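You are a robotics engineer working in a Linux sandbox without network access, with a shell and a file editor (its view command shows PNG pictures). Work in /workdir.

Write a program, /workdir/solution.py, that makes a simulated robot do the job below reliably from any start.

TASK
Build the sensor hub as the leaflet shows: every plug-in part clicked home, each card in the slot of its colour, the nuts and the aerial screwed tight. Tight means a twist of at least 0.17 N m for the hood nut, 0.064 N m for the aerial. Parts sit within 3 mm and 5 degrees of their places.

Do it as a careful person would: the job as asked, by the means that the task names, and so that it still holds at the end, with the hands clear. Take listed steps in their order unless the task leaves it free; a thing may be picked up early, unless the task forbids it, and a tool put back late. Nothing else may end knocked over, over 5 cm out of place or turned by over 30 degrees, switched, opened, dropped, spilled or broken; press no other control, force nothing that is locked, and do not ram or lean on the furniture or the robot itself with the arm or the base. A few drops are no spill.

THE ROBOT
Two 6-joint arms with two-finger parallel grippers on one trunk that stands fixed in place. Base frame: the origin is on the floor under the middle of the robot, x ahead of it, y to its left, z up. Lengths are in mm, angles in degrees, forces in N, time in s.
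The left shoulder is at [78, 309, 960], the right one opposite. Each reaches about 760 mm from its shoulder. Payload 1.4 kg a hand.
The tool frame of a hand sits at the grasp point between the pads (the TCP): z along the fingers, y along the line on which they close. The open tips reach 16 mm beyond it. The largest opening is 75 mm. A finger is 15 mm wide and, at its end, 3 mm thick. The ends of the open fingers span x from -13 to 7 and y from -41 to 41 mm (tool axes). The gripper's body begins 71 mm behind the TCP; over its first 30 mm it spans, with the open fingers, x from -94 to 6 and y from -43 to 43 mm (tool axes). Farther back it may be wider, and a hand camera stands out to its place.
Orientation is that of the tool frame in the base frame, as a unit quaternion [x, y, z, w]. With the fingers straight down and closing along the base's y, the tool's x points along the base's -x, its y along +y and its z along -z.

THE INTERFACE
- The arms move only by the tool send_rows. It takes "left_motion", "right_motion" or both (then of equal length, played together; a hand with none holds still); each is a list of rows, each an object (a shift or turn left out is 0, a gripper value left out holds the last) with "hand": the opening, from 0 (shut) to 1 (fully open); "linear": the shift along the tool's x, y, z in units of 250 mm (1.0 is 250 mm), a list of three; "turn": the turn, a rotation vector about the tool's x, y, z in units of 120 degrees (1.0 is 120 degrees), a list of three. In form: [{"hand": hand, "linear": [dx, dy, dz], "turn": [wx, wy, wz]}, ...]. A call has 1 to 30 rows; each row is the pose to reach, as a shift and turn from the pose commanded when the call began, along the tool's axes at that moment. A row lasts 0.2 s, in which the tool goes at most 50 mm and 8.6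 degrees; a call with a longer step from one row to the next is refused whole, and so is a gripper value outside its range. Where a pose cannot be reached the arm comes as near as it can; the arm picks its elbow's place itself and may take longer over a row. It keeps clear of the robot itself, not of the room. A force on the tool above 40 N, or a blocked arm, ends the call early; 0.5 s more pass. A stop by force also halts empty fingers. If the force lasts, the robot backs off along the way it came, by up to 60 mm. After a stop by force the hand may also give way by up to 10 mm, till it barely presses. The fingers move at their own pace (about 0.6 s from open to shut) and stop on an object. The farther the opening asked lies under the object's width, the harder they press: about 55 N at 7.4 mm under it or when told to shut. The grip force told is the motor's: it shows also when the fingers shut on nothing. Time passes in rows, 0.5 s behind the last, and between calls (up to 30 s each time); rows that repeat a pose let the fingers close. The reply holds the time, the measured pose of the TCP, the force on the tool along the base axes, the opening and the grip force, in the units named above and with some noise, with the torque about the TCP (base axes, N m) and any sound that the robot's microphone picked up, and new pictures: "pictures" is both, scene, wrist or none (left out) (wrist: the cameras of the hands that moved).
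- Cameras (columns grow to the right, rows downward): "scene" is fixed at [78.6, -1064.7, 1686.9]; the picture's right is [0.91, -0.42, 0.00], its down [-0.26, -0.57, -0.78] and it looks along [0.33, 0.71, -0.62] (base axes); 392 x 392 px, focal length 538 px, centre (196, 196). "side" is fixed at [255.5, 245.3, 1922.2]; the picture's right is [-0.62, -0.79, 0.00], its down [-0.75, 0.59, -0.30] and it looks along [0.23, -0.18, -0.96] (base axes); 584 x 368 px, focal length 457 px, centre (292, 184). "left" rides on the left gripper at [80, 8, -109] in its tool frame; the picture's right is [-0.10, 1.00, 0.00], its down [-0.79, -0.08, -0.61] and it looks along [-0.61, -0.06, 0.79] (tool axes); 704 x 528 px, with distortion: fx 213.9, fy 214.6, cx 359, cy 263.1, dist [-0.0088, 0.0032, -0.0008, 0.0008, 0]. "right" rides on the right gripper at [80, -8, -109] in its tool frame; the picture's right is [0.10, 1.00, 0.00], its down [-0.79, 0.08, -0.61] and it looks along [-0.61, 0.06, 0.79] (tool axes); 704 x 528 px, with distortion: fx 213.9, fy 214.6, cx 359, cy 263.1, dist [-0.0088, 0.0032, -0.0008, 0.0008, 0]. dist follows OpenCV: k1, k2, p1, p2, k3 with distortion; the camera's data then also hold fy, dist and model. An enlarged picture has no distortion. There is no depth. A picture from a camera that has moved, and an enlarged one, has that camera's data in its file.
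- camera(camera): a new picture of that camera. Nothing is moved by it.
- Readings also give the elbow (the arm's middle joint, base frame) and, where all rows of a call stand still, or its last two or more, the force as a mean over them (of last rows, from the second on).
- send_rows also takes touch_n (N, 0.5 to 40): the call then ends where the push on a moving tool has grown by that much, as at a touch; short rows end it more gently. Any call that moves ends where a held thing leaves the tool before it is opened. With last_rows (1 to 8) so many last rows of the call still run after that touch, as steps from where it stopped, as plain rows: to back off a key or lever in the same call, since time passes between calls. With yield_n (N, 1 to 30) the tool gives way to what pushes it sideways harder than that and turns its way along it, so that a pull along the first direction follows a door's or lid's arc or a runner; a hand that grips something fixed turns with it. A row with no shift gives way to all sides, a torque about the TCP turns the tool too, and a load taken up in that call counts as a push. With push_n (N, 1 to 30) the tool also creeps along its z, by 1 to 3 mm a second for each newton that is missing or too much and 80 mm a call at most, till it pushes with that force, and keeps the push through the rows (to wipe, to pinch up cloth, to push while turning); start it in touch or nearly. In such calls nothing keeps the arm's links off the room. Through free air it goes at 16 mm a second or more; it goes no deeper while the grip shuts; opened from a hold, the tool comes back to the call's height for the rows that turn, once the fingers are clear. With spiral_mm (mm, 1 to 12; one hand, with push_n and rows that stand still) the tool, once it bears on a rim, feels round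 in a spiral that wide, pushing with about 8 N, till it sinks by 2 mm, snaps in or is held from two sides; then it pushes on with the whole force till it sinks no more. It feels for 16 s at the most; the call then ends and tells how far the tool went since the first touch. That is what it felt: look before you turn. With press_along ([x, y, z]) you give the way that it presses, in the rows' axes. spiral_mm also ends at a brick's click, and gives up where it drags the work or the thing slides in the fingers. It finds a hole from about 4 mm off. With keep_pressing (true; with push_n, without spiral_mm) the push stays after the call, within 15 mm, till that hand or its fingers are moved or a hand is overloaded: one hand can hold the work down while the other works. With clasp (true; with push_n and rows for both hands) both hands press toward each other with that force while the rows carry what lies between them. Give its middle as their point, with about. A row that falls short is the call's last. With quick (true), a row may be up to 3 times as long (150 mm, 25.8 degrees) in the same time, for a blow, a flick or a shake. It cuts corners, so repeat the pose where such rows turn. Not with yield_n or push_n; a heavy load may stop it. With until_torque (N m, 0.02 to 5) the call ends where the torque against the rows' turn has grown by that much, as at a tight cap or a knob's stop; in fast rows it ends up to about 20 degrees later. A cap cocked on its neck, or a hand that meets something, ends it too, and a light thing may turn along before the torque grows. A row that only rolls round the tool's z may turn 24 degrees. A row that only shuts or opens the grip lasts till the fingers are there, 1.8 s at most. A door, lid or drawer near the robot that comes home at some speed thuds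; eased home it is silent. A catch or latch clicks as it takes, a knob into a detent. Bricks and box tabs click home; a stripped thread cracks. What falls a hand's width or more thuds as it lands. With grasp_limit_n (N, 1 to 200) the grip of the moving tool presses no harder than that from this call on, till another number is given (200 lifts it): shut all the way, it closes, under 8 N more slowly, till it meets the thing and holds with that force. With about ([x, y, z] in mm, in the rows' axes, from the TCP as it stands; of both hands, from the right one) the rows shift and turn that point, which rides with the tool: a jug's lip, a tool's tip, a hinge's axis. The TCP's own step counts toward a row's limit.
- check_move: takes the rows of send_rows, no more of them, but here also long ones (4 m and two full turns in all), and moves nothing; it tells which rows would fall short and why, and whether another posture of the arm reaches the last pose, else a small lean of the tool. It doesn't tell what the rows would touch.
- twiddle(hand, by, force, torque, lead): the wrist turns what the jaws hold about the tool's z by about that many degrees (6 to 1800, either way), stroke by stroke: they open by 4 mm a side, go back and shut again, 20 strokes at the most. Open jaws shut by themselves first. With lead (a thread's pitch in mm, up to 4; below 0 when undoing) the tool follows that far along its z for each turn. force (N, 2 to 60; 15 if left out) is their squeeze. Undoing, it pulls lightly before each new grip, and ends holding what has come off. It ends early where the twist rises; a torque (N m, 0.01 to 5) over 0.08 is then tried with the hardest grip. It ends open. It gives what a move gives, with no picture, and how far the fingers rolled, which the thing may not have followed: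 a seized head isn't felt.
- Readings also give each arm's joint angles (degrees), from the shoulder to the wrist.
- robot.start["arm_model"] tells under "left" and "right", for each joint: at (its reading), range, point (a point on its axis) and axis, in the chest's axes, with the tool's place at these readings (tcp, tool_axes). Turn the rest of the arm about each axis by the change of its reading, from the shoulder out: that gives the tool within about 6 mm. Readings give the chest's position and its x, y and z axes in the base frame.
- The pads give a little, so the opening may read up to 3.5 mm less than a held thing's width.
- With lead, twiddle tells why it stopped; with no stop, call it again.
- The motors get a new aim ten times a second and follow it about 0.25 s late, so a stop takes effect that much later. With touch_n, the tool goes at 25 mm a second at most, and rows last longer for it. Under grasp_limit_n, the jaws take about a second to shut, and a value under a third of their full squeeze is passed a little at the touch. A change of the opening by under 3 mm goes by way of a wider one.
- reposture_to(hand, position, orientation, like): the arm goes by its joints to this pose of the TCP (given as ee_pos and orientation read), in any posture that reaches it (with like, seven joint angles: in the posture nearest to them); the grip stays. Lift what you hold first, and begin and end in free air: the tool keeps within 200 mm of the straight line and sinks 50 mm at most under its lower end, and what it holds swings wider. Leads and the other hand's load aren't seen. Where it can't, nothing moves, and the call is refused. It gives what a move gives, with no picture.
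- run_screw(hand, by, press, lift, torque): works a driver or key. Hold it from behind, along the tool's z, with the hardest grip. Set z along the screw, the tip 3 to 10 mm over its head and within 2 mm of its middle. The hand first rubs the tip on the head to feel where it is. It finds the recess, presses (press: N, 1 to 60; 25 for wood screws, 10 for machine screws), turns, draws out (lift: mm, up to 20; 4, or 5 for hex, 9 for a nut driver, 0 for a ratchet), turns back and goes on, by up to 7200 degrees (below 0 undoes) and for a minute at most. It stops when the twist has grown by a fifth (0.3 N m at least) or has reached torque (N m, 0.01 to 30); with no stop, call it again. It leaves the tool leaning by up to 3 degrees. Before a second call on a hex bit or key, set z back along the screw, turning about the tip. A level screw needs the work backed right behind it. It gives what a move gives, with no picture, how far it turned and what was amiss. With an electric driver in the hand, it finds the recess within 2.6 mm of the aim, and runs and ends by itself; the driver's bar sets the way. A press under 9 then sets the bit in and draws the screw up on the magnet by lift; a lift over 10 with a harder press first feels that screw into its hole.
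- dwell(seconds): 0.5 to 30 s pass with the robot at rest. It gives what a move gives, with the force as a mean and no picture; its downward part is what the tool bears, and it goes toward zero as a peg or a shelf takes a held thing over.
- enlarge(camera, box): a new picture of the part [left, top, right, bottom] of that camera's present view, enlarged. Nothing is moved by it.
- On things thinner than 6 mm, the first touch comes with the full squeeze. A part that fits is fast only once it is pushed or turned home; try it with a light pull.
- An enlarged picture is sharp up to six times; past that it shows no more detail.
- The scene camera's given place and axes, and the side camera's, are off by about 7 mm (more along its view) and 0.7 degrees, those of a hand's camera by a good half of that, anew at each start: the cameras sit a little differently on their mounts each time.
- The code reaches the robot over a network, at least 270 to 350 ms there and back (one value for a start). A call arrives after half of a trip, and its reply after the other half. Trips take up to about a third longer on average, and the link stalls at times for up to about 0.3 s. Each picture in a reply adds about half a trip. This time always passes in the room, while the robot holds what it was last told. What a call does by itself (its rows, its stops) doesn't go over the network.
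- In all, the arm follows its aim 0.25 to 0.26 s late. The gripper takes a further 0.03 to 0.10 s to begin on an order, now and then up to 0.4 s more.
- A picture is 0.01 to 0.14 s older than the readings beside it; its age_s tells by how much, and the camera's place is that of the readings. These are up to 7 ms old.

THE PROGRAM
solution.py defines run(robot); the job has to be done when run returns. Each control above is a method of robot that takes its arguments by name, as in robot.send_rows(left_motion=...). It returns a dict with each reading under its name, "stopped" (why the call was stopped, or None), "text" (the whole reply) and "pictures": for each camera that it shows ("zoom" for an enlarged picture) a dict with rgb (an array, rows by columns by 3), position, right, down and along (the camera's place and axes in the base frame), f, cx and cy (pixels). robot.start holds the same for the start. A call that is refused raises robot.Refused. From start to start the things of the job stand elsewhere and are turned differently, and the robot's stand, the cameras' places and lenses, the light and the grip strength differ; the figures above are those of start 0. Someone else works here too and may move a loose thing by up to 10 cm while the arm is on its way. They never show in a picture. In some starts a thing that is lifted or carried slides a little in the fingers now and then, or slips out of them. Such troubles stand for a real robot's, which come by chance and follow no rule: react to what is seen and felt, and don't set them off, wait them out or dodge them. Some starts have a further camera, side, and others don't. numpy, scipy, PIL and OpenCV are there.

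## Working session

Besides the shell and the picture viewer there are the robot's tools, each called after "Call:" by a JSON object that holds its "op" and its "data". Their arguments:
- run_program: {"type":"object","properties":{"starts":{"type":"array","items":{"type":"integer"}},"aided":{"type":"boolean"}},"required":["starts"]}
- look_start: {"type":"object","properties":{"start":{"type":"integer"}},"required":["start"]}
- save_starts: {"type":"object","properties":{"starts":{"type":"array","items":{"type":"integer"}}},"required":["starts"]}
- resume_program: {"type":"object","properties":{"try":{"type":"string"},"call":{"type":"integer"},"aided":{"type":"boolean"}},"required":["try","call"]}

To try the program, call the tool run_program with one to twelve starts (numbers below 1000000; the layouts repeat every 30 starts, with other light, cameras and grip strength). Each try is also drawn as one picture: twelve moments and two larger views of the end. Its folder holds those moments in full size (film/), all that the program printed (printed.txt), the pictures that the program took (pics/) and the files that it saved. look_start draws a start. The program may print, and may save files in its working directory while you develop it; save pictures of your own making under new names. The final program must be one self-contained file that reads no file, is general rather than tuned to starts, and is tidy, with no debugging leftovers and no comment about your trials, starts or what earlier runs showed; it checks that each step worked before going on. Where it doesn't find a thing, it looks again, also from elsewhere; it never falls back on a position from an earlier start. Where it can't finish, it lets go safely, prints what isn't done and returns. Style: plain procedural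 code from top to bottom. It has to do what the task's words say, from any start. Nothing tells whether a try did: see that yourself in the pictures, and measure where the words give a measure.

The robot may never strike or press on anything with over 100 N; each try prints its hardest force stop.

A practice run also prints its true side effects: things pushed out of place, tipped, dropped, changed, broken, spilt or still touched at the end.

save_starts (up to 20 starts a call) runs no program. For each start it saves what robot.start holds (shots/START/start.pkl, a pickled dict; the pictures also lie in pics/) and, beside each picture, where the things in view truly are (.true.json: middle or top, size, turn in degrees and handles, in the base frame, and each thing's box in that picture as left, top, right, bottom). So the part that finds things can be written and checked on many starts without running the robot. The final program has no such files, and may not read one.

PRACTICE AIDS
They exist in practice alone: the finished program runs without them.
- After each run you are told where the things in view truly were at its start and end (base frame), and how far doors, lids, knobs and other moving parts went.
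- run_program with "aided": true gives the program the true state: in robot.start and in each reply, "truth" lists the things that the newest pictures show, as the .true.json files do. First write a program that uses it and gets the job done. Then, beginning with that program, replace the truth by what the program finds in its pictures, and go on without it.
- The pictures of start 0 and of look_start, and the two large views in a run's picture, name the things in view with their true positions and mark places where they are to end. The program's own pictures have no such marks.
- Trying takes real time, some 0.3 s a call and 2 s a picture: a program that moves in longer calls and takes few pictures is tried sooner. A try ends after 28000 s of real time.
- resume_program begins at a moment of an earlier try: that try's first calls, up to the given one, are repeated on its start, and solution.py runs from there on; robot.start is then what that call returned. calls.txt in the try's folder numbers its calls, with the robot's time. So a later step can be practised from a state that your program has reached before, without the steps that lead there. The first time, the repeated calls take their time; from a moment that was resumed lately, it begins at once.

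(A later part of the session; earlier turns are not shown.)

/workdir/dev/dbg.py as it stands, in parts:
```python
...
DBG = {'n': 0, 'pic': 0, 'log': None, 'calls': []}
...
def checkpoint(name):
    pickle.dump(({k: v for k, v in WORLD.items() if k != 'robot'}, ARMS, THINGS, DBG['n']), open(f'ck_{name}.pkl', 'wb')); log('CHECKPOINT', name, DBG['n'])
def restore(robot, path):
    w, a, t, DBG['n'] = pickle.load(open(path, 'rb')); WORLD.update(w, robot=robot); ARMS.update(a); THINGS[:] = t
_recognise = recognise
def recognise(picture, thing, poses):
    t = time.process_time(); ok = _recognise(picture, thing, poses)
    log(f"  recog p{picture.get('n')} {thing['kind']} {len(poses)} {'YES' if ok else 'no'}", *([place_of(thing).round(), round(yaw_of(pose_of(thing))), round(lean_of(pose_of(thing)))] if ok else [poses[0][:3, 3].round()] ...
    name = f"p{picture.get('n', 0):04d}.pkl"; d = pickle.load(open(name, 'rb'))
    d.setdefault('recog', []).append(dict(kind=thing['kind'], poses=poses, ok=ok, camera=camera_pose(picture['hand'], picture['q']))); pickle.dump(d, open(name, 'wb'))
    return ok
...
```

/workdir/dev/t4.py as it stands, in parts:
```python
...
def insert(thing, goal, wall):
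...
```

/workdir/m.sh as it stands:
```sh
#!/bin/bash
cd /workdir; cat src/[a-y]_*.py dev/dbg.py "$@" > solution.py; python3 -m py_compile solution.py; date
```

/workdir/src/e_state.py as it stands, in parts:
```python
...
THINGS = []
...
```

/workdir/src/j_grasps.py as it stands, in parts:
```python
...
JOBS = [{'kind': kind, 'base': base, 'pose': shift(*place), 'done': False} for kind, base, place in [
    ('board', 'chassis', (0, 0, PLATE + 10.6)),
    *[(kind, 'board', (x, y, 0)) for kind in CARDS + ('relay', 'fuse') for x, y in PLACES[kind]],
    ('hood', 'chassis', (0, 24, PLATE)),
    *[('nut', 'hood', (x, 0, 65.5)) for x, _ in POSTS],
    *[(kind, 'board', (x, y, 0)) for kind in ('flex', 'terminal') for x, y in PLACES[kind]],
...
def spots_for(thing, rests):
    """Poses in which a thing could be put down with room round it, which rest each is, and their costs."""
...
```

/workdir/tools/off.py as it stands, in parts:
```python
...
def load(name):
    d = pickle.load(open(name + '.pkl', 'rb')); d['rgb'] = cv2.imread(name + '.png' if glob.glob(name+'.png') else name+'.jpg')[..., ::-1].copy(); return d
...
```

```bash
cd /workdir && cat src/j_grasps.py src/k_handle.py
```

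```text
# ---------------------------------------------------------------- choosing grasps

# The block that the fingers pinch: its middle, length and width, its foot and top, and how low the fingertips go on it.
HOLDS = {'relay': (0, 0, 15, 28, 0, 27, 13), 'fuse': (0, 0, 26, 10, 0, 18, 10), 'flex': (0, 0, 24, 12, 0, 12, 6.8),
         'terminal': (0, 0, 22, 14, 0, 18, 10), 'board': (-3, 8, 22, 39, 0, 24.4, 6), 'hood': (0, 0, 53, 15.5, 65.5, 80.5, 68),
         'nut': (0, 0, 24, 24, 0, 11.5, 3), 'aerial': (0, 0, 15, 15, 0, 28, 7), **{colour: (0, 0, 12, 32, 34, 44, 35) for colour in CARDS}}
TILTS = (-35, -24, -12, 0, 10, 20, 28, 36, 44, 51, 56, 61, 67)
SCREWED = ('nut', 'aerial')
STAGING = 3.0
OPEN_GRIPPER = edge_points(gripper(75))
# The leaflet's steps: the kind of part, the thing it goes on, and its place on that thing.
JOBS = [{'kind': kind, 'base': base, 'pose': shift(*place), 'done': False} for kind, base, place in [
    ('board', 'chassis', (0, 0, PLATE + 10.6)),
    *[(kind, 'board', (x, y, 0)) for kind in CARDS + ('relay', 'fuse') for x, y in PLACES[kind]],
    ('hood', 'chassis', (0, 24, PLATE)),
    *[('nut', 'hood', (x, 0, 65.5)) for x, _ in POSTS],
    *[(kind, 'board', (x, y, 0)) for kind in ('flex', 'terminal') for x, y in PLACES[kind]],
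    ('aerial', 'hood', (75, 0, 68))]]


def on_chassis(job):
    """The drawn place of a job's part on the chassis."""
    return job['pose'] if job['base'] == 'chassis' else on_chassis(next(base for base in JOBS if base['kind'] == job['base'])) @ job['pose']


def pinch(x, y, low, heading, tilt):
    """The tool's pose with the fingertips over a point and their lowest corner at a height."""
    corner = 6.5 * np.clip(tilt / 40, -1, 1)
    rise = (6.5 - abs(corner)) * abs(np.sin(np.radians(tilt)))
    return shift(x, y, low + rise) @ pointing(heading, tilt) @ shift(0.5 - corner, 0, -16)


def grasp(use, pose, width, tilt, cost=0.0, family=None):
    """A way to hold a thing: what it serves for, the tool's pose in the thing's frame, the width pinched, and a cost."""
    return {'use': use, 'pose': pose, 'width': width, 'cost': cost + (tilt / 36) ** 2 + 0.5 * (tilt < 0), 'family': family}


def fitting_grasps(kind):
    """The grasps with which a part can be put in its place."""
    x, y, length, width, _, _, low = HOLDS[kind]
    tilts = (0, 4, 8, 12) if kind in SCREWED else TILTS[1:] if kind in BIG else TILTS[1:-3]
    return [grasp('fit', pinch(x, y, low, heading, tilt), length if heading % 180 else width, tilt,
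                  tilt * (kind in SCREWED), (heading % SYMMETRY.get(kind, 360), tilt))
            for heading in range(0, 360, 20 if kind in SCREWED else 90) for tilt in tilts]


def edge_grasps(kind):
    """The grasps across a lying card's side edges, which leave its grip block free for the other hand."""
    return [grasp('give', inv(rest) @ pinch(*apply(rest, vec(0, 0, 23))[:2], TABLE + 0.5, heading, tilt), 56, tilt)
            for rest in resting_poses(kind)[1:3] for heading in (0, 180) for tilt in TILTS[1:-4]]


def carrying_grasps(kind, pose, step):
    """The grasps from above on a thing in any pose. A rough one is askew, and turns the thing as it closes."""
    x, y, length, width, foot, top, low = HOLDS[kind]
    block = apply(pose, box(span(x, length), span(y, width), (foot, top), 'black')['points'])
    middle, level = apply(pose, vec(x, y, 0.4 * foot + 0.6 * top)), pose[:3, np.argmin(np.abs(pose[2, :3]) + (0.1, 0, 0.2))]
    low = max(TABLE + 1.5, block[:, 2].max() - (4.5 if kind in CARDS else max(top - low, 9)))
    grasps = []
    for angle, tilt in itertools.product(range(0, 360, step), TILTS):
        tool = pinch(*middle[:2], low, np.degrees(np.arctan2(level[1], level[0])) + angle, tilt)
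        if kind in SCREWED and lean_of(pose) < 45:
            grasps.append(grasp('rough', inv(pose) @ tool, width, tilt))
        elif (across := np.ptp(block @ tool[:3, 1])) < 62:
            grasps.append(grasp('rough' if angle % 90 else 'carry', inv(pose) @ tool, across, tilt, 0.5 + 4 * (angle % 90 > 0)))
    return grasps


def reach_cost(hand, poses):
    """What it costs to have the tool at poses: more near the joints' limits and with the arm stretched or folded."""
    q = joints_for(hand, poses)
    spare, elbow = leeway(q), q[..., 2]
    return np.where(spare > 2.5, (np.maximum(0, 12 - spare) / 8) ** 2 + (np.maximum(0, np.abs(elbow - 105) - 40) / 30) ** 2, np.inf)


def crowding(opening, pose, cloud, roomy=4.0):
    gap = clearance(gripper(min(opening, 75)), pose, cloud, roomy)
    return 2.5 * (1 - gap / roomy) ** 2 if gap > 0 else np.inf


def fitting_costs(job, grasps, hub):
    """For each hand and grasp, the cost of finishing a job with it, the chassis being at the pose hub."""
    there = [other for other in JOBS if other['done']] + list(itertools.takewhile(lambda other: other is not job, JOBS))
    cloud = apply(hub, np.concatenate([SKINS['chassis']] + [apply(on_chassis(other), SKINS[other['kind']])
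                                                            for other in JOBS if any(other is each for each in there)]))
    if not WORLD['kept']:
        cloud = np.concatenate([cloud, obstacles(*[thing for thing in THINGS if thing['home'] or thing['kind'] in ('chassis', job['kind'])])])
    costs = np.full((2, len(grasps)), np.inf)
    for i, each in enumerate(grasps):
        tool = hub @ on_chassis(job) @ each['pose']
        reach = vec(*[reach_cost(hand, tool) for hand in HANDS])
        if each['use'] == 'fit' and reach.min() < np.inf:
            alike = [other['family'] == each['family'] for other in grasps]
            costs[:, alike] = np.minimum(costs[:, alike], (reach + each['cost'] + crowding(each['width'] + 4, tool, cloud, 2.5))[:, None])
    for i, each in enumerate(grasps):
        if each['use'] == 'give':
            for h in (0, 1):
                takers = [j for j in np.argsort(costs[1 - h]) if grasps[j]['use'] == 'fit' and costs[1 - h, j] < np.inf][:4]
                costs[h, i] = min([costs[1 - h, j] + meeting_cost(each['pose'], grasps[j]) for j in takers], default=np.inf)
    return costs


def meeting_cost(giver, taker):
    """How near two grippers come when both are on a card."""
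    lifted = shift(0, 0, 2 * TABLE)
    return crowding(taker['width'] + 16, lifted @ taker['pose'], apply(lifted @ giver, OPEN_GRIPPER), 14)


def picking_costs(thing, grasps):
    """For each hand and grasp, the cost of taking a thing from where it is. Notes how far the fingers should open."""
    pose, cloud = pose_of(thing), obstacles()
    costs = np.array([reach_cost(hand, pose @ np.array([each['pose'] for each in grasps])) for hand in HANDS])
    for i, each in enumerate(grasps):
        tool = pose @ each['pose']
        if costs[:, i].min() < np.inf:
            cost, each['opening'] = np.inf, 75
            for spare in (16, 11, 7):
                if cost > (16 - spare) / 7 and abs(tool[2, 1]) < 0.6:
                    cost, each['opening'] = min((cost, each['opening']), (
                        crowding(each['width'] + spare, tool, cloud, 3) + (16 - spare) / 7, each['width'] + spare))
            costs[:, i] += cost + each['cost']
            for hand, failed in thing['failed']:
                costs[HANDS.index(hand), i] += 2 * (norm(rotvec(inv(failed) @ each['pose'])) < 15)
    return costs


def spots_for(thing, rests):
    """Poses in which a thing could be put down with room round it, which rest each is, and their costs."""
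    kind = thing['kind']
    taken = footprints([corners_of(other) for other in known(thing) if not other['hand']] + WORLD['kept'])
    room = distance_from(taken | ~WORLD['bench'])
    low, high = CORNERS[kind].min(0), CORNERS[kind].max(0)
    lattice = np.array(list(itertools.product(*[np.linspace(a, b, int((b - a) / 25) + 2) for a, b in zip(low, high)])))
    places = GRID[25:125:4, 55:345:4].reshape(-1, 3) * (1, 1, 0)
    places = places[room[cells_of(places)] > 15]
    poses, numbers, costs = [], [], []
    for (number, rest), yaw in itertools.product(enumerate(rests), range(0, 360, 15)):
        gap = room[cells_of(places[:, None] + apply(turn(0, 0, yaw) @ rest, lattice))].min(1)
        for place, free in zip(places[gap > 8], gap[gap > 8]):
            poses.append((place, yaw, rest))
            numbers.append(number)
            costs.append((max(0, (25 if kind in BIG else 40) - free) / 20) ** 2)
    costs = np.array(costs) + np.linalg.norm(np.array([place for place, _, _ in poses]).reshape(-1, 3)[:, :2] - place_of(thing)[:2], axis=1) / 600
    chosen = np.argsort(costs + 3 * np.random.default_rng(len(thing['failed'])).random(len(costs)))[:2000]
    return np.array([upright(*poses[i][0], poses[i][1]) @ poses[i][2] for i in chosen]), np.array(numbers)[chosen], costs[chosen]


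def plan(thing, job, hub, must_move=False):
    """The cheapest way to get a thing to where a job needs it, putting it down up to twice for a new grasp.

    Gives the cost and the first step: a hand, a grasp, and the pose in which to put the thing down, or None."""
    kind, pose = thing['kind'], pose_of(thing)
    grasps = fitting_grasps(kind) + (edge_grasps(kind) if kind in CARDS else [])
    last, now = fitting_costs(job, grasps, hub), picking_costs(thing, grasps)
    h, i = np.unravel_index(np.argmin(now + last), now.shape)
    direct = np.inf if must_move else now[h, i] + last[h, i], HANDS[h], grasps[i], None
    if direct[0] < STAGING + 2 * last.min() + 0.5:
        return direct
    fallen = kind not in CARDS and lean_of(pose) > 45
    rests = resting_poses(kind)[1:3] if kind in CARDS else resting_poses(kind)[:5 if fallen else 1]
    others = carrying_grasps(kind, pose, 15)
    costs = picking_costs(thing, others)
    best = np.argsort(costs.min(0))[:60 if fallen else 24]
    later = [each for rest in rests[1:] if fallen for each in carrying_grasps(kind, rest, 90) if each['cost'] > 1.5]
    grasps += [others[i] for i in best] + later
    now = np.hstack([now, costs[:, best], np.full((2, len(later)), np.inf)])
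    last = np.hstack([last, np.full((2, len(grasps) - last.shape[1]), np.inf)])
    return min(direct, plan_by_table(thing, rests, grasps, now, last), key=first)


def plan_by_table(thing, rests, grasps, now, last):
    spots, numbers, price = spots_for(thing, rests)
    tools, own = np.array([each['pose'] for each in grasps]), vec(*[each['cost'] for each in grasps])
    there, cloud, checked = np.full((len(spots), 2, len(grasps)), np.inf, np.float32), obstacles(thing), set()
    for (number, rest), (i, each) in itertools.product(enumerate(rests), enumerate(grasps)):
        if abs((rest @ tools[i])[2, 1]) < 0.2 and (cost := crowding(each['width'] + 10, rest @ tools[i], cloud[:0], 3)) < np.inf:
            for h, hand in enumerate(HANDS):
                there[numbers == number, h, i] = cost + reach_cost(hand, spots[numbers == number] @ tools[i])
    for _ in range(80 if len(spots) else 0):
        held = last
        for _ in range(2):
            onward = (there + own + held).reshape(len(spots), -1)
            via = there + (onward.min(1) + price + STAGING)[:, None, None]
            held = np.minimum(last, via.min(0))
        total = now + via.min(0)
        h, i = np.unravel_index(np.argmin(total), total.shape)
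        spot = np.argmin(via[:, h, i])
        fresh = {(spot, i), (spot, np.argmin(onward[spot]) % len(grasps))} - checked
        if np.isinf(total[h, i]) or not fresh:
            return total[h, i], HANDS[h], grasps[i], spots[spot]
        for _, j in fresh:
            cost = crowding(grasps[j]['width'] + 14, spots[spot] @ tools[j] @ shift(0, 0, -3), cloud, 6)
            there[spot, :, j] += cost * (cost > 0.3)
            price[np.linalg.norm((spots - spots[spot])[:, :2, 3], axis=1) < 40] += 0.3 * (cost > 1)
        checked |= fresh
    return np.inf, None, None, None


# ---------------------------------------------------------------- picking up and putting down

def raised(pose, height):
    return shift(0, 0, height) @ pose


def holding(hand):
    """Whether the fingers still have their thing between them. If not, it counts as lost."""
    arm = ARMS[hand]
    if arm['held'] is not None and arm['width'] < min(3, arm['gripped'] / 2):
        lose(arm['held'])
    return arm['held'] is not None


def see_held(picture, thing):
    """Corrects the pose of a held thing by a picture, also if it has slid in the fingers."""
    if register(picture, thing, 0.55, 20):
        return True
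    slid = np.kron(np.eye(2), inv(own_pose(thing))[:3, :3]) * ((5, 0.5, 5, 1, 8, 1) if thing['kind'] not in BIG else (3, 0.5, 3, 0.5, 4, 0.5))
    WORLD['spread'][np.ix_(thing['slots'], thing['slots'])] += slid @ slid.T
    return register(picture, thing, 0.55, 40)


def close_on(hand, thing, hold):
    """Shuts the fingers on a thing. Tells whether they stopped at its width."""
    grip(hand, 0)
    width = ARMS[hand]['width']
    if not (width > 5 if hold['use'] == 'rough' else abs(width + 1 - hold['width']) < 3.5):
        return False
    off = twist(inv(tool_pose(hand)) @ pose_of(thing) @ hold['pose']) * (1, 0, 1, 0, 1, 0)
    set_pose(thing, tool_pose(hand) @ from_twist(off) @ inv(hold['pose']), np.zeros(6), hand)
    slack = np.kron(np.eye(2), hold['pose'][:3, :3]) * (1, 0.4, 1, 0.7, 1.5, 0.7) * (2 if thing['kind'] in CARDS else 1)
    lever = np.eye(6)
    lever[:3, 3:] = np.cross(apply(hold['pose'], vec(0, 0, 12)), np.radians(np.eye(3))).T
    WORLD['spread'][np.ix_(thing['slots'], thing['slots'])] = lever @ slack @ slack.T @ lever.T
    ARMS[hand].update(held=thing, gripped=width, hold=hold)
    return True


def let_go(hand, spare, home=False):
    """Opens the fingers by that much and lifts them off the thing."""
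    arm, thing = ARMS[hand], ARMS[hand]['held']
    set_pose(thing, pose_of(thing), (2, 2, 2, 2, 2, 3))
    grip(hand, max(arm['width'], arm['hold']['width']) + spare)
    arm.update(held=None, sag=np.zeros(6))
    slide(hand, raised(tool_pose(hand), 45))


def pick(hand, thing, hold):
    """Takes a thing with a grasp, unless it turns out to lie differently. Tells whether it is in the hand."""
    def tool(height):
        return raised(pose_of(thing) @ hold['pose'], height)
    planned = tool(0)
    travel(hand, tool(55), hold['opening'])
    if not confirm(hand, thing):
        discover(hand)
        return False
    if norm(twist(inv(planned) @ tool(0)) * (1, 1, 1, 2, 2, 2)) > 30:
        return False
    thing['failed'].append((hand, hold['pose']))
    settle(hand, tool(20), 2, 2)
    if not observe(hand, thing) and not confirm(hand, thing):
        return False
    settle(hand, tool(0), 1.2, 3)
    if hold['use'] == 'give':
        bear(hand, tool(0), tool(0)[:3, 3], 1, 3)
    if not close_on(hand, thing, hold):
        grip(hand, hold['opening'])
        loosen(thing, looseness(thing['kind']))
    slide(hand, raised(tool_pose(hand), 40))
    if holding(hand):
        thing['failed'].pop()
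    return ARMS[hand]['held'] is not None


def put_down(hand, spot):
    """Sets the held thing down on the bench in a pose, and looks where it stands then."""
    thing, rough = ARMS[hand]['held'], ARMS[hand]['hold']['use'] == 'rough'

    def tool(height):
        return raised(spot @ inv(own_pose(thing)), height)
    travel(hand, tool(30))
    if holding(hand):
        if not rough:
            see_held(snap(hand, corners_of(thing), 15), thing)
        settle(hand, tool(8), 3, 1)
        bear(hand, tool(-2), spot[:3, 3], 1.5, 5, 1)
    if holding(hand):
        let_go(hand, 12)
        set_pose(thing, upright(*place_of(thing)[:2], 0, yaw_of(pose_of(thing) @ inv(spot))) @ shift(*-apply(spot, MIDDLES[thing['kind']])[:2], 0)
                 @ spot, looseness(thing['kind']))
        if rough or not confirm(hand, thing):
            thing['found'] = False
            discover(hand)


def meeting_place(giver, takers):
    """Where in the air the other hand can best take the held card, and with which of the grasps (with their costs)."""
    taker, held, side = OTHER[giver], inv(own_pose(ARMS[giver]['held'])), SIDE[giver]
    turns = np.array([pointing(side * yaw, tilt) @ turn(0, 0, roll) for yaw in (-30, 0, 30, 60, 90)
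                      for tilt in range(0, 91, 15) for roll in range(-120, 121, 20)])
    tools = np.concatenate([shift(x, side * y, 940) @ turns for x in (340, 400, 460) for y in (0, 80)])
    options, cloud = [], obstacles()
    for cost, hold in takers:
        giving = tools @ inv(hold['pose']) @ held
        apart = side * ((giving - tools) @ vec(-40, 0, -166, 1))[:, 1]
        costs = (cost + meeting_cost(held, hold) + reach_cost(giver, giving) + reach_cost(taker, tools) + reach_cost(taker, tools @ shift(0, 0, -50))
                 + np.maximum(0, 200 - apart) / 60 + (tools[:, 2, 2] + giving[:, 2, 2] + 2) ** 2)
        options += [(costs[i], giving[i], tools[i], hold) for i in np.argsort(costs)[:12] if costs[i] < np.inf]
    for _, giving, taking, hold in sorted(options, key=first):
        if (min(clearance(gripper(75), pose, cloud) for pose in (giving, taking)) >= 20
                and clearance(WRIST, taking, arm_points(giver, joints_for(giver, giving))) > 10):
            return giving, hold
    return None, None


def hand_over(giver, job):
    """Passes a card that is held by its edges to the other hand, which takes its grip block."""
    taker, card, holds = OTHER[giver], ARMS[giver]['held'], fitting_grasps(job['kind'])
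    see_held(snap(giver, corners_of(card), 15), card)
    costs = fitting_costs(job, holds, pose_of(the('chassis')))[HANDS.index(taker)]
    giving, hold = meeting_place(giver, [(costs[i], holds[i]) for i in np.argsort(costs)[:8] if costs[i] < np.inf])
    if giving is None:
        return False

    def tool(back):
        return pose_of(card) @ hold['pose'] @ shift(0, 0, -back)
    travel(giver, giving)
    if holding(giver):
        see_held(snap(giver, corners_of(card), 15), card)
        travel(taker, tool(60), hold['width'] + 16, alone=False)
    for back in (22, 0):
        if not (holding(giver) and see_held(snap(taker, corners_of(card), 25), card)):
            return False
        settle(taker, tool(back), 2 if back else 1, 3)
    if not close_on(taker, card, hold):
        grip(taker, hold['width'] + 16)
        slide(taker, tool_pose(taker) @ shift(0, 0, -60))
        return False
    ARMS[giver]['held'] = None
    grip(giver, 75)
    slide(giver, tool_pose(giver) @ shift(0, 0, -70))
    return holding(taker)


def set_aside(hand):
    """Puts whatever the hand holds down on a free spot."""
    if holding(hand):
        thing, cloud = ARMS[hand]['held'], obstacles()
        spots, numbers, costs = spots_for(thing, resting_poses(thing['kind'])[:3 if thing['kind'] in CARDS else 5])
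        tools = spots @ inv(own_pose(thing))
        costs += reach_cost(hand, tools) + 10 * (tools[:, 2, 2] + 1) + 5 * ((numbers == 0) == (thing['kind'] in CARDS))
        for i in np.argsort(costs)[:100]:
            if costs[i] < np.inf and crowding(ARMS[hand]['width'] + 12, raised(tools[i], 2), cloud) < np.inf:
                return put_down(hand, spots[i])
        thing['failed'].append((hand, inv(own_pose(thing))))
        if len(spots):
            put_down(hand, spots[np.argmin(costs)])


def fetch(job):
    """Gets a part for a job into a hand, held so that it can go into its place. Gives that hand, or None."""
    hub = pose_of(the('chassis'))
    for _ in range(10):
        if not search(job['kind']):
            return None
        plans = []
        for thing in sorted((thing for thing in known() if thing['kind'] == job['kind'] and not thing['home']),
                            key=lambda thing: len(thing['failed'])):
            plans.append((*plan(thing, job, hub), thing))
        cost, hand, hold, spot, thing = min(plans, key=first)
        if np.isinf(cost):
            lose(thing)
        elif pick(hand, thing, hold):
            if spot is not None:
                put_down(hand, spot)
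            elif hold['use'] == 'fit':
                return hand
            elif hand_over(hand, job):
                return OTHER[hand]
            else:
                thing['failed'].append((hand, hold['pose']))
                set_aside(hand)
    return None
```

```bash
cd /workdir && cat src/l_drag.py src/m_build.py
```

```text
# ---------------------------------------------------------------- drawing the chassis into reach

SOLE = np.array([(x, y, 0.0) for x in (-150, 150) for y in (-80, 80)])


def hub_cost(x, y, yaw):
    """How badly the hands reach the screws, and the sockets from the front, with the chassis at a place."""
    hub = upright(x, y, TABLE, yaw)
    screws = apply(hub, np.array([on_chassis(job)[:3, 3] for job in JOBS if job['kind'] in SCREWED]))
    reach = np.min([np.linalg.norm((screws - shoulder(hand)[:3, 3])[:, :2], axis=1) for hand in HANDS], 0)
    return ((np.maximum(0, reach - 435) / 22) ** 2).sum() + (wrap(yaw + 90) / 20) ** 2 + (y / 150) ** 2 + (max(0, 410 - x) / 30) ** 2


def way_between(*stops):
    """Poses of the chassis, a short step apart, through stops (x, y, yaw)."""
    places = [place for a, b in zip(stops, stops[1:]) for place in np.linspace(a, b, int(norm((b - a) * (1, 1, 2.5)) / 15) + 2)[1:]]
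    return [upright(x, y, TABLE, yaw) for x, y, yaw in places]


def in_the_way(way):
    gap = distance_from(footprints(apply(pose, SOLE) for pose in way))
    return [thing for thing in known(the('chassis')) if gap[cells_of(corners_of(thing))].min() < 8]


def chassis_way():
    """The best way for the chassis to a place where all work on it is in reach, with few parts to clear from it."""
    pose = pose_of(the('chassis'))
    start = vec(*pose[:2, 3], yaw_of(pose))
    fixed = ~WORLD['bench'] & ~footprints([apply(pose, SOLE)])
    outlines = [(8 if thing['kind'] in RAISED else 3 if thing['kind'] == 'hood' else 0.3, cells_of(corners_of(thing)))
                for thing in known(the('chassis'))]

    def trouble(way):
        swept = footprints(apply(step, SOLE) for step in way)
        return (swept & fixed).sum() / 12 + sum(price for price, cells in outlines if swept[cells].any())
    goals = sorted((hub_cost(*goal), goal) for goal in itertools.product(range(380, 541, 8), range(-200, 201, 20), range(-130, -49, 10)))
    goals = sorted((cost + trouble([upright(x, y, TABLE, yaw)]), cost, (x, y, yaw)) for cost, (x, y, yaw) in goals[:1500])
    best = hub_cost(*start) - 1.5, []
    for least, cost, (x, y, yaw) in goals[:60]:
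        for angle in [angle for angle in wrap(yaw - start[2]) + vec(-360, 0, 360) if abs(angle) < 230 and least < best[0]]:
            goal = vec(x, y, start[2] + angle)
            for early in ((1, 1, 1), (1, 0, 0), (0, 1, 0), (1, 1, 0), (1, 0, 1), (0, 0, 1)):
                way = way_between(start, np.where(early, goal, start), goal)
                best = min(best, (cost + trouble(way) + len(way) / 25, way), key=first)
    return best[1]


def post_holds(way):
    """For each hand a grasp on one of the chassis's posts, and how many steps of the way both can follow."""
    options, cloud, way = [], obstacles(the('chassis')), np.array([pose_of(the('chassis'))] + way)
    way = way[np.abs(wrap(np.array([yaw_of(pose) for pose in way]) - yaw_of(way[0]))).cumsum() * 0 + np.maximum.accumulate(
        np.abs(wrap(np.array([yaw_of(pose) for pose in way]) - yaw_of(way[0])))) < 55]
    posts = sorted(POSTS, key=lambda post: -apply(way[len(way) // 2], vec(*post, 0))[1])
    for hand, post in zip(HANDS, posts):
        ranked = []
        for heading, tilt in itertools.product(range(0, 360, 15), range(0, 49, 8)):
            hold = pinch(*post, PLATE + 35, heading, tilt)
            costs = np.maximum.accumulate(reach_cost(hand, way @ hold))
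            steps = int(np.isfinite(costs).sum())
            ranked.append((costs[steps - 1] + (tilt / 30) ** 2 - 10 * steps, steps, hold))
        options.append(next(((steps, hold) for _, steps, hold in sorted(ranked, key=first)
                             if steps and min(clearance(gripper(40), pose @ hold, cloud) for pose in way[:steps:2]) > 3), (0, None)))
    return {hand: hold for hand, (_, hold) in zip(HANDS, options)}, min(steps for steps, _ in options) - 1


def drag(way):
    """Takes the chassis by its posts and slides it along as much of the way as one grasp allows."""
    chassis = the('chassis')
    holds, steps = post_holds(way)
    if steps < 1:
        return
    for hand in HANDS:
        park(hand)
    for hand in HANDS:
        planned = pose_of(chassis)
        travel(hand, raised(planned @ holds[hand], 75), 40, alone=False)
        discover(hand)
        if not (chassis['found'] and observe(hand, chassis)) or norm(twist(inv(planned) @ pose_of(chassis))) > 20 or in_the_way(way[:steps]):
            return
    for hand in HANDS:
        settle(hand, pose_of(chassis) @ holds[hand], 2.5, 2)
    call('send_rows', left_motion=[{'hand': 0}], right_motion=[{'hand': 0}])
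    holds = {hand: inv(pose_of(chassis)) @ tool_pose(hand) for hand in HANDS}

    def dragged():
        ends = [(tool_pose(hand)[:2, 3] @ (1, 1j), holds[hand][:2, 3] @ (1, 1j)) for hand in HANDS]
        spin = (ends[0][0] - ends[1][0]) / (ends[0][1] - ends[1][1])
        middle = (ends[0][0] + ends[1][0] - spin / abs(spin) * (ends[0][1] + ends[1][1])) / 2
        return upright(middle.real, middle.imag, TABLE, np.degrees(np.angle(spin)))
    if all(ARMS[hand]['width'] > 5 for hand in HANDS):
        lead, parts = np.eye(4), np.array_split(np.array(way[:steps]), 1 + steps // 5)
        for part in parts + [parts[-1][-1:]] * 3:
            if follow({hand: [limited(joints_for(hand, pose @ lead @ holds[hand])) for pose in part] for hand in HANDS}, 10)['stopped']:
                break
            lag = twist(inv(dragged()) @ part[-1])
            if part[-1] is not None and norm(twist(inv(dragged()) @ way[steps - 1]) * (1, 1, 1, 2, 2, 2)) < 6:
                break
            lead = from_twist(np.clip(twist(lead) + 0.8 * lag, -1, 1) * 0 + np.clip(twist(lead) + 0.8 * lag, vec(-40, -40, 0, 0, 0, -15), vec(40, 40, 0, 0, 0, 15)))
        play({hand: paced(hand, [aim_of(hand), ARMS[hand]['q']], 10) for hand in HANDS})
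        set_pose(chassis, dragged(), (8, 8, 0.3, 0.1, 0.1, 4))
    call('send_rows', left_motion=[{'hand': 0.55}], right_motion=[{'hand': 0.55}])
    follow({hand: line(hand, raised(tool_pose(hand), 75)) for hand in HANDS}, 25)
    for hand in HANDS:
        observe(hand, chassis)


def clear_away(thing, hub):
    """Moves a part off the chassis's way, to where it can be taken for its job later."""
    jobs = [job for job in JOBS if job['kind'] == thing['kind']]
    cost, hand, hold, spot = plan(thing, jobs[len(jobs) // 2], hub, must_move=True)
    if np.isfinite(cost) and pick(hand, thing, hold):
        put_down(hand, spot)
    return np.isfinite(cost)


def place_chassis():
    for _ in range(9):
        way = chassis_way() if search('chassis') else []
        if not way:
            break
        WORLD['kept'] = [apply(pose, SOLE * (1.05, 1.1, 1)) for pose in way]
        for _ in range(24):
            if not any(clear_away(thing, way[-1]) for thing in sorted(in_the_way(way), key=lambda thing: len(thing['failed']))):
                break
        drag(way)
    WORLD['kept'] = []


# ---------------------------------------------------------------- building the hub

# How high over its place a part first meets what guides it there.
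RIMS = {'board': 8, 'hood': 18, 'nut': 14, 'aerial': 9, **{kind: SOCKETS[kind][2] for kind in SOCKETS}, **{colour: 20 for colour in CARDS}}
NUDGES = [(0, 0), (0, 0), (1.3, 0), (-1.3, 0), (0, 1.3), (0, -1.3)]


def goal_of(job):
    return pose_of(the(job['base'])) @ job['pose']


def see_hub(picture, job):
    """Corrects the poses of the hub's large parts by a picture. Tells whether the one that a job builds on was seen."""
    seen = {kind: register(picture, the(kind)) for kind in BIG[::-1] if kind == 'chassis' or the(kind)['home']}
    return seen[job['base']]


def look_at_job(hands, job, thing):
    """Looks at a job's place and its part with each of the hands. Tells whether both were seen."""
    base = part = False
    for hand in hands:
        big = job['kind'] in BIG
        picture = snap(hand, corners_of(the('chassis')) if big else np.array([goal_of(job)[:3, 3], place_of(thing)]), 10 if big else 60)
        if not (seen := see_hub(picture, job)) and hand == hands[-1] and not base:
            loosen(the('chassis'), (15, 15, 0, 0, 0, 5))
            seen = see_hub(picture, job)
        base |= seen
        part |= see_held(picture, thing) if thing['hand'] else register(picture, thing)
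    return base and part


def line_up(hand, job, nudge):
    """Brings the held part to just over its place, by sight. Gives its tool pose as a function of height, and the hands that watch."""
    thing, kind, hands, cloud = ARMS[hand]['held'], job['kind'], [hand], obstacles()
    turns = [turn(0, 0, angle) for angle in range(0, 360, SYMMETRY.get(kind, 360))]
    tools = [goal_of(job) @ way @ inv(own_pose(thing)) for way in turns]
    way = turns[np.argmin([reach_cost(hand, pose) + min(9, crowding(ARMS[hand]['width'] + 4, pose, cloud, 2.5))
                           + abs(joints_for(hand, pose)[5]) / 100 for pose in tools])]

    def tool(height):
        return goal_of(job) @ shift(*nudge, height) @ way @ inv(own_pose(thing))
    loosen(the('chassis'), (0.3, 0.3, 0, 0, 0, 0.1))
    heights = (100, 55, 24, 21) if kind == 'hood' else (90, 45, 13, 11) if kind == 'board' else RIMS[kind] + vec(35, 7, 2.5)
    if norm((tool_pose(hand) - tool(0))[:2, 3]) > 10:
        travel(hand, tool(heights[0]))
    else:
        heights = heights[-2:]
        settle(hand, tool(heights[0]), 1.5, 2)
    if kind in BIG + CARDS and holding(hand):
        target = apply(goal_of(job), vec(60 * SIDE[hand] * (kind in BIG), 0, 25))
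        if (view := viewpoint(OTHER[hand], target, 260 if kind in BIG else 190, 55)) is not None:
            travel(OTHER[hand], view, 75, alone=False)
            hands.append(OTHER[hand])
    for height in heights[1:]:
        if not (holding(hand) and look_at_job(hands, job, thing)):
            return None, hands
        settle(hand, tool(height), 0.7 if height == heights[-1] else 1.5, 4 if height == heights[-1] else 2, goal_of(job)[:3, 3])
    return tool, hands


def push(hand, pose, point, forces):
    """Bears down harder and harder till the part clicks, then eases off. Tells whether it clicked."""
    base, count = joints_for(hand, pose) + ARMS[hand]['sag'], len(WORLD['heard'])
    for force in forces:
        aim = base + straining(hand, point, vec(0, 0, -force))
        if play({hand: paced(hand, [aim_of(hand), aim], 7) + [aim]})['stopped'] or 'snap' in WORLD['heard'][count:]:
            break
    play({hand: paced(hand, [aim_of(hand), base + straining(hand, point, vec(0, 0, -3))], 18)})
    return WORLD['heard'][count:][-1:] == ['snap']


def height_over(job, thing):
    return apply(inv(goal_of(job)), pose_of(thing)[:3, 3])[2]


def make_home(job, thing):
    turned = yaw_of(inv(goal_of(job)) @ pose_of(thing))
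    slack = (0.5, 0.5, 0.3, 0.1, 0.1, 0.2) if job['kind'] in BIG else (0.3, 0.3, 0.5, 1, 1, 1)
    set_pose(thing, goal_of(job) @ turn(0, 0, turned - wrap(turned, SYMMETRY.get(job['kind'], 360))), slack, home=True)
    job['done'] = True


def plug_in(hand, job):
    """Pushes the held part into its socket."""
    thing = ARMS[hand]['held']
    for nudge in NUDGES[:3]:
        tool, _ = line_up(hand, job, nudge)
        if tool is None:
            return
        bear(hand, tool(0), goal_of(job)[:3, 3], 3)
        if push(hand, tool(0), goal_of(job)[:3, 3], (16, 24, 32)):
            let_go(hand, 4)
            return make_home(job, thing)


def seat(hand, job):
    """Lowers the board over its pins or the hood over its posts."""
    thing = ARMS[hand]['held']
    for nudge in NUDGES:
        tool, hands = line_up(hand, job, nudge)
        if tool is None:
            return
        bear(hand, tool(0), place_of(thing), 2)
        loosen(thing, (1, 1, 2, 1, 1, 1))
        if look_at_job(hands, job, thing) and np.abs(apply(inv(goal_of(job)) @ pose_of(thing), CORNERS[job['kind']]) - CORNERS[job['kind']]).max() < 3:
            let_go(hand, 12)
            return make_home(job, thing)


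def screw_on(hand, job):
    thing = ARMS[hand]['held']
    tool, _ = line_up(hand, job, (0, 0))
    if tool is None:
        return
    bear(hand, tool(RIMS[job['kind']] - 5), goal_of(job)[:3, 3], 2)
    let_go(hand, 8)
    make_home(job, thing)


def do_job(job):
    for _ in range(4):
        hand = None if job['done'] else fetch(job)
        if hand is None:
            break
        (seat if job['kind'] in BIG else screw_on if job['kind'] in SCREWED else plug_in)(hand, job)
        set_aside(hand)


def prepare():
    pictures = survey(lambda: False)
    look_round([thing['kind'] for thing in THINGS if not thing['found']], lambda: len(known()) == len(THINGS))
    if search('chassis'):
        map_table(pictures)
```

```bash
cd /workdir && cat ana/mock.py && cat tools/ed.py && cat tools/rv.py && cat ana/maps.py
```

```text
# kinematic dry run of the whole program from a surveyed state: ana/mock.py run...
import sys,time; sys.path.insert(0,'/workdir/tools'); from off import *
exec(src(*sorted(f[9:] for f in glob.glob('/workdir/src/[a-y]_*.py'))))
V='-v' in sys.argv
class Fake:
    Refused=type('Refused',(Exception,),{})
    def __init__(s): s.q={h:ARMS[h]['q'].copy() for h in HANDS}; s.w={h:75 for h in HANDS}; s.t=0; s.n=0; s.pics=0; s.next={}; s.worst=(99,'')
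    def reply(s,text=''):
        s.n+=1; s.t+=.85; r={'text':text,'stopped':None}
        for h in HANDS: r.update({h+'_ee_pos':apply(shoulder(h),chain(h,s.q[h])[:3,3]),h+'_joint angles':np.insert(s.q[h],2,0),h+'_grip_width':s.w[h]})
        return r
    def reposture_to(s,**k): return s.reply()
    def twiddle(s,hand,**k): s.t+=60; return s.reply('the twist rose')
    def send_rows(s,**k):
        for h in HANDS:
            rows=k.get(h+'_motion')
            if rows:
                assert len(rows)<=30; n=len(rows); last=np.eye(4)
                for r in rows:
                    P=from_twist(np.r_[np.array(r.get('linear',(0,0,0)))*250,np.array(r.get('turn',(0,0,0)))*120]); d=twist(inv(last)@P); last=P
                    assert norm(d[:3])<=50 and norm(d[3:])<=8.6,d
                    if 'hand' in r: s.w[h]=r['hand']*75 if r['hand']>0 else s.next.get(h,10)
                if 'linear' in rows[0] and not PUSH[0]: s.q[h]=np.clip(ARMS[h]['aim']-ARMS[h]['sag'],LOWEST,HIGHEST)
        s.t+=.2*n; return s.reply('heard: snap' if PUSH[0] else '')
PUSH=[0]; LOG=[]
def say(*a): LOG.append(' '.join(map(str,a))); V and print(f'  {R.t:.0f}',*a)
def snap(hand,p,m=0): R.pics+=1; R.t+=.8; return {}
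def register(*a,**k): return True
def confirm(h,t): R.pics+=1; return True
def discover(h):
    R.pics+=1
    for t in THINGS: t['found']='anchor' in t
def survey(done,views=None): return []
def look_round(*a): pass
def wrapf(name,f): 
    g=globals()[name]; globals()[name]=lambda *a,**k: f(g,*a,**k)
def f(g,hand,thing,hold): R.next[hand]=hold['width']-1; r=g(hand,thing,hold); R.next.pop(hand); return r
wrapf('close_on',f)
def f(g,*a): PUSH[0]=1; r=g(*a); PUSH[0]=0; return r
wrapf('push',f)
def f(g,hand,pose,*a,**k): r=g(hand,pose,*a,**k); R.q[hand]=np.clip(joints_for(hand,pose),LOWEST,HIGHEST); take_readings(R.reply()); return r
wrapf('bear',f)
def tl(P): return f"{180-lean_of(P):.0f}"
def f(g,hand,thing,hold):
    P=pose_of(thing)@hold['pose']; say(f"{thing['kind']}:{hand[0]}{hold['use'][0]}{tl(P)}/{hold['width']:.0f}"+(f" at {place_of(thing).round()} open {hold['opening']-hold['width']:.0f} q {joints_for(hand,P).round()}" if V else '')); return g(hand,thing,hold)
wrapf('pick',f)
def f(g,hand,spot): say('>'+(f'{spot[:2,3].round()} {joints_for(hand,spot@inv(own_pose(ARMS[hand]["held"]))).round()}' if V else '')); return g(hand,spot)
wrapf('put_down',f)
def f(g,giver,job):
    r=g(giver,job); say(f"H{'' if r else 'FAIL'}{tl(inv(own_pose(the(job['kind']))))}/{ARMS[OTHER[giver]].get('hold',{}).get('width')}"); return r
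wrapf('hand_over',f)
def f(g,way): a=pose_of(the('chassis')); g(way); b=pose_of(the('chassis')); say(f"DRAG{a[:2,3].round()}{yaw_of(a):.0f}>{b[:2,3].round()}{yaw_of(b):.0f}({hub_cost(*b[:2,3],yaw_of(b)):.1f})")
wrapf('drag',f)
def f(g,hand,goal):
    path=g(hand,goal); qs=np.concatenate([np.linspace(a,b,8) for a,b in zip([ARMS[hand]['q']]+path,path)]); cloud=np.concatenate([obstacles(),arm_points(OTHER[hand])]); L=load_of(hand)
    gap=min(clearance(L,tool_pose(hand,q),cloud,10) for q in qs[::2]) if '-c' in sys.argv else 9
    if gap<2: say(f'!route{gap:.0f}')
    return path
wrapf('route',f)
def f(g,*a,**k): r=g(*a,**k); r is None and say('!noview'); return r
wrapf('viewpoint',f)
for run in [a for a in sys.argv[1:] if a[0]!='-']:
    run=run.replace('_','_start'); w,a,t,_=pickle.load(open(sorted(glob.glob(f'/workdir/runs/{run}/ck_[rs][eu]*.pkl'))[0],'rb'))
    WORLD.clear(); WORLD.update(w,kept=[]); ARMS.update(a); THINGS[:]=t; LOG.clear(); t0=time.time()
    for h in HANDS: ARMS[h].update(q=joints_for(h,PARKED[h]),synced=False,width=75)
    for j in JOBS: j['done']=False
    R=WORLD['robot']=Fake(); place_chassis()
    for job in JOBS:
        do_job(job)
        if not job['done']: say('NOT:'+job['kind']+('' if all('anchor' in t for t in things_of(job['kind'])) else '(unseen)'))
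        if not job['done'] and job['kind'] in BIG: ARMS['left']['held']=None; set_pose(the(job['kind']),goal_of(job),np.zeros(6),home=True)
    print(run,f'cpu {time.time()-t0:.0f} time {R.t:.0f} calls {R.n} pics {R.pics}',' '.join(LOG) if not V else '')
def sub(f,a,b,n=1):
    f='/workdir/'+f; s=open(f).read(); assert a in s,(f,a); open(f,'w').write(s.replace(a,b) if n==0 else s.replace(a,b,n))
def cut(f,a,b,new):
    """replaces from a up to (not including) b; b None = end of file"""
    f='/workdir/'+f; s=open(f).read(); i=s.index(a); j=len(s) if b is None else s.index(b,i+1); open(f,'w').write(s[:i]+new+s[j:])
# rv.py out cols scale run:n ... : pictures with the first tried pose of recognise (cyan) and the logged fits
import sys; sys.path.insert(0,'/workdir/tools'); from off import *
exec(HEAD); name,cols,k=sys.argv[1],int(sys.argv[2]),float(sys.argv[3]); ims=[]
for a in sys.argv[4:]:
    run,n=a.split(':'); raw=n.endswith('r'); n=int(n.rstrip('r')); run=sorted(glob.glob(f'/workdir/runs/{run.replace("_","_start")}'+('' if '_' in run else '*')))[0]; d=load(f'{run}/p{n:04d}')
    im=cv2.resize((255*(d['rgb']/255.)**(1/1.2)).astype('u1'),None,fx=k,fy=k,interpolation=cv2.INTER_AREA)
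    todo=[(r['kind'],inv(r['camera'])@r['poses'][0],(0,255,255),[]) for r in d.get('recog',[]) if not r['ok']]+[(f['kind'],f['pose'],(255,0,255) if f['ok'] else (255,255,0),f['others']) for f in d['fits']]
    for kind,T,c,oth in [] if raw else todo:
        oth=[(SHAPES[x] if x else finger_shape(d['width']),P) for x,P,l in oth if x or l==9]
        for u in project(d,apply(T,outline(d,SHAPES[kind] if kind else finger_shape(d['width']),T,oth,4/k)[0]))*k: im[min(int(u[1]),im.shape[0]-1),min(int(u[0]),im.shape[1]-1)]=c
    cv2.putText(im,a,(3,14),0,.45,(255,255,0),1); ims.append(im)
out(name,tile(ims,cols))
__name__='x'; exec(open('/workdir/ana/find2.py').read())
ims=[]
for run in sys.argv[1:]:
    run=run.replace('_','_start'); start_replay(run); w,a,t,_=pickle.load(open(f'/workdir/runs/{run}/ck_replay.pkl','rb')); WORLD.update(w,kept=[]); THINGS[:]=t
    for h in HANDS: ARMS[h].update(q=joints_for(h,PARKED[h]),width=75)
    map_table(wides()); pickle.dump(({k:v for k,v in WORLD.items() if k!='robot'},ARMS,THINGS,0),open(f'/workdir/runs/{run}/ck_replay.pkl','wb'))
    im=np.repeat((WORLD['bench']*200).astype('u1')[...,None],3,2)
    for t in known(): cv2.polylines(im,[cv2.convexHull(((corners_of(t)[:,:2]-GRID[0,0,:2])/4)[:,::-1].astype('i4'))],True,(255,0,0))
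    im=cv2.resize(im[::-1,::-1][20:],None,fx=1.25,fy=1.25); cv2.putText(im,run,(3,14),0,.45,(255,255,0),1); ims.append(im)
out('a',tile(ims,3))
```

```bash
cd /workdir && export OMP_NUM_THREADS=1 OPENBLAS_NUM_THREADS=1 && python3 - <<'E'
import sys; sys.path.insert(0,'tools'); from ed import *
sub('dev/dbg.py',"if ok else [poses[0][:3, 3].round()])","if ok else [p[:3, 3].round() for p in poses[:1]])")
sub('dev/dbg.py',"ARMS, THINGS, DBG['n']), open(f'ck_{name}.pkl', 'wb'))","ARMS, THINGS, DBG['n']), open(f'ck_{name}.pkl', 'wb')); pickle.dump([j['done'] for j in JOBS], open(f'jobs_{name}.pkl', 'wb'))")
sub('dev/dbg.py',"ARMS.update(a); THINGS[:] = t\n","ARMS.update(a); THINGS[:] = t\n    for j, d in zip(JOBS, pickle.load(open(path.replace('ck_', 'jobs_'), 'rb'))): j['done'] = d\n")
sub('src/j_grasps.py',"for i in chosen]), np.array(numbers)[chosen]","for i in chosen]).reshape(-1, 4, 4), np.array(numbers)[chosen]")
sub('src/j_grasps.py',"""    spots, numbers, price = spots_for(thing, rests)
    tools,""","""    spots, numbers, price = spots_for(thing, rests)
    if not len(spots):
        return np.inf, None, None, None
    tools,""")
sub('src/j_grasps.py',"for _ in range(80 if len(spots) else 0):","for _ in range(80):")
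E
(timeout 500 python3 ana/mock.py -v 018_30 > /tmp/m30.txt 2>&1 &) ; timeout 500 python3 ana/mock.py 018_37 018_31 2>&1 | cut -c1-1500; head -30 /tmp/m30.txt; python3 ana/maps.py 018_30 018_31 018_32 018_33 018_34 018_37
```

```text
018_start37 cpu 91 time 1189 calls 398 pics 133 flex:rf0/12 > terminal:rf0/14 > DRAG[479.  39.]-90>[403.  20.]-90(0.2) NOT:board blue:lg3/56 H28/32 yellow:lg0/56 H28/12 red:lg16/56 H20/12 relay:rf0/28 relay:lf0/15 > relay:rf0/28 relay:lf0/28 > relay:lf10/28 fuse:lf10/26 fuse:rf36/10 hood:rf10/16 nut:rf0/24 > nut:lf0/24 nut:lr36/24 > nut:rf0/24 flex:lf0/12 flex:rf10/12 flex:rf0/12 flex:rf0/12 terminal:rf0/14 terminal:rf0/14 terminal:rf0/14 > terminal:rf0/14 aerial:rf2/15
018_start31 cpu 71 time 1090 calls 364 pics 126 hood:rf0/53 > relay:rf0/15 > terminal:lf0/22 > nut:rf0/24 > DRAG[480.  98.]-91>[411.  41.]-110(1.2) board:lf1/39 blue:lg9/56 H36/32 NOT:yellow(unseen) red:lg10/56 H20/32 relay:rf0/15 relay:rf10/28 relay:lf0/28 fuse:rf0/26 fuse:lf0/10 hood:rf20/16 nut:rf0/24 > nut:lf0/24 nut:rf0/24 flex:rf20/12 flex:rf0/24 flex:rf10/24 flex:rf10/24 terminal:rf0/22 terminal:rf0/22 terminal:rf10/22 aerial:rf1/15
  0 relay:rf28/28 at [384. 165. 754.] open 16 q [ 54.  63.  57.  31.  78. -22.]
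  18 >[ 377. -228.] [  6.  27. 123.  24.  62. -83.]
  33 fuse:rf0/10 at [ 396. -120.  749.] open 16 q [25. 45. 92. 40. 90. 39.]
  47 >[ 426. -260.] [ 12.  41.  99.  37.  90. -48.]
  63 fuse:rf0/10 at [ 371. -160.  749.] open 16 q [ 25.  39. 102.  35.  90.  -3.]
  75 >[ 378. -292.] [ 10.  27. 124.  26.  90. -95.]
  91 flex:lf0/12 at [383.  68. 759.] open 16 q [ 40.  46.  89.  42.  90. -45.]
  112 >[523. 284.] [ -3.  52.  78.  47.  91. 100.]
  130 terminal:rf0/22 at [438. -90. 749.] open 16 q [26. 55. 73. 49. 90. 41.]
  149 >[ 459. -309.] [-5. 48. 87. 43. 90. 40.]
  164 terminal:lf0/14 at [451. 110. 749.] open 16 q [ 30.  54.  73.  50.  90. -46.]
  182 >[361. 316.] [-11.  26. 125.  27.  91.  78.]
  200 nut:rf0/24 at [367.  -6. 746.] open 16 q [42. 55. 73. 48. 90. 23.]
  218 >[ 378. -356.] [-17.  32. 118.  27.  90.  73.]
  242 DRAG[566.  37.]-90>[566.  37.]-90(114.7)
  251 DRAG[566.  37.]-90>[566.  37.]-90(114.7)
  261 DRAG[566.  37.]-90>[566.  37.]-90(114.7)
  270 DRAG[566.  37.]-90>[566.  37.]-90(114.7)
  279 DRAG[566.  37.]-90>[566.  37.]-90(114.7)
  289 DRAG[566.  37.]-90>[566.  37.]-90(114.7)
  298 DRAG[566.  37.]-90>[566.  37.]-90(114.7)
  307 DRAG[566.  37.]-90>[566.  37.]-90(114.7)
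  316 DRAG[566.  37.]-90>[566.  37.]-90(114.7)
  316 board:lf40/39 at [700. 348. 758.] open 16 q [-4. 69. 49. 19. 94. -0.]
  329 >[410.  76.] [ 20.  37. 112.  10.  50. -64.]
  346 board:lf28/22 at [410.  76. 753.] open 16 q [ 35.  34. 112.   8. 106.  31.]
  393 blue:lg1/56 at [405. 242. 744.] open 16 q [  3.  38. 106.  34.  90.  57.]
  414 >[410.  28.] [38. 55. 74. 48. 90. -8.]
  431 blue:rg0/56 at [395.  43. 744.] open 16 q [41. 60. 66. 52. 90. 86.]
  478 H28/12
```

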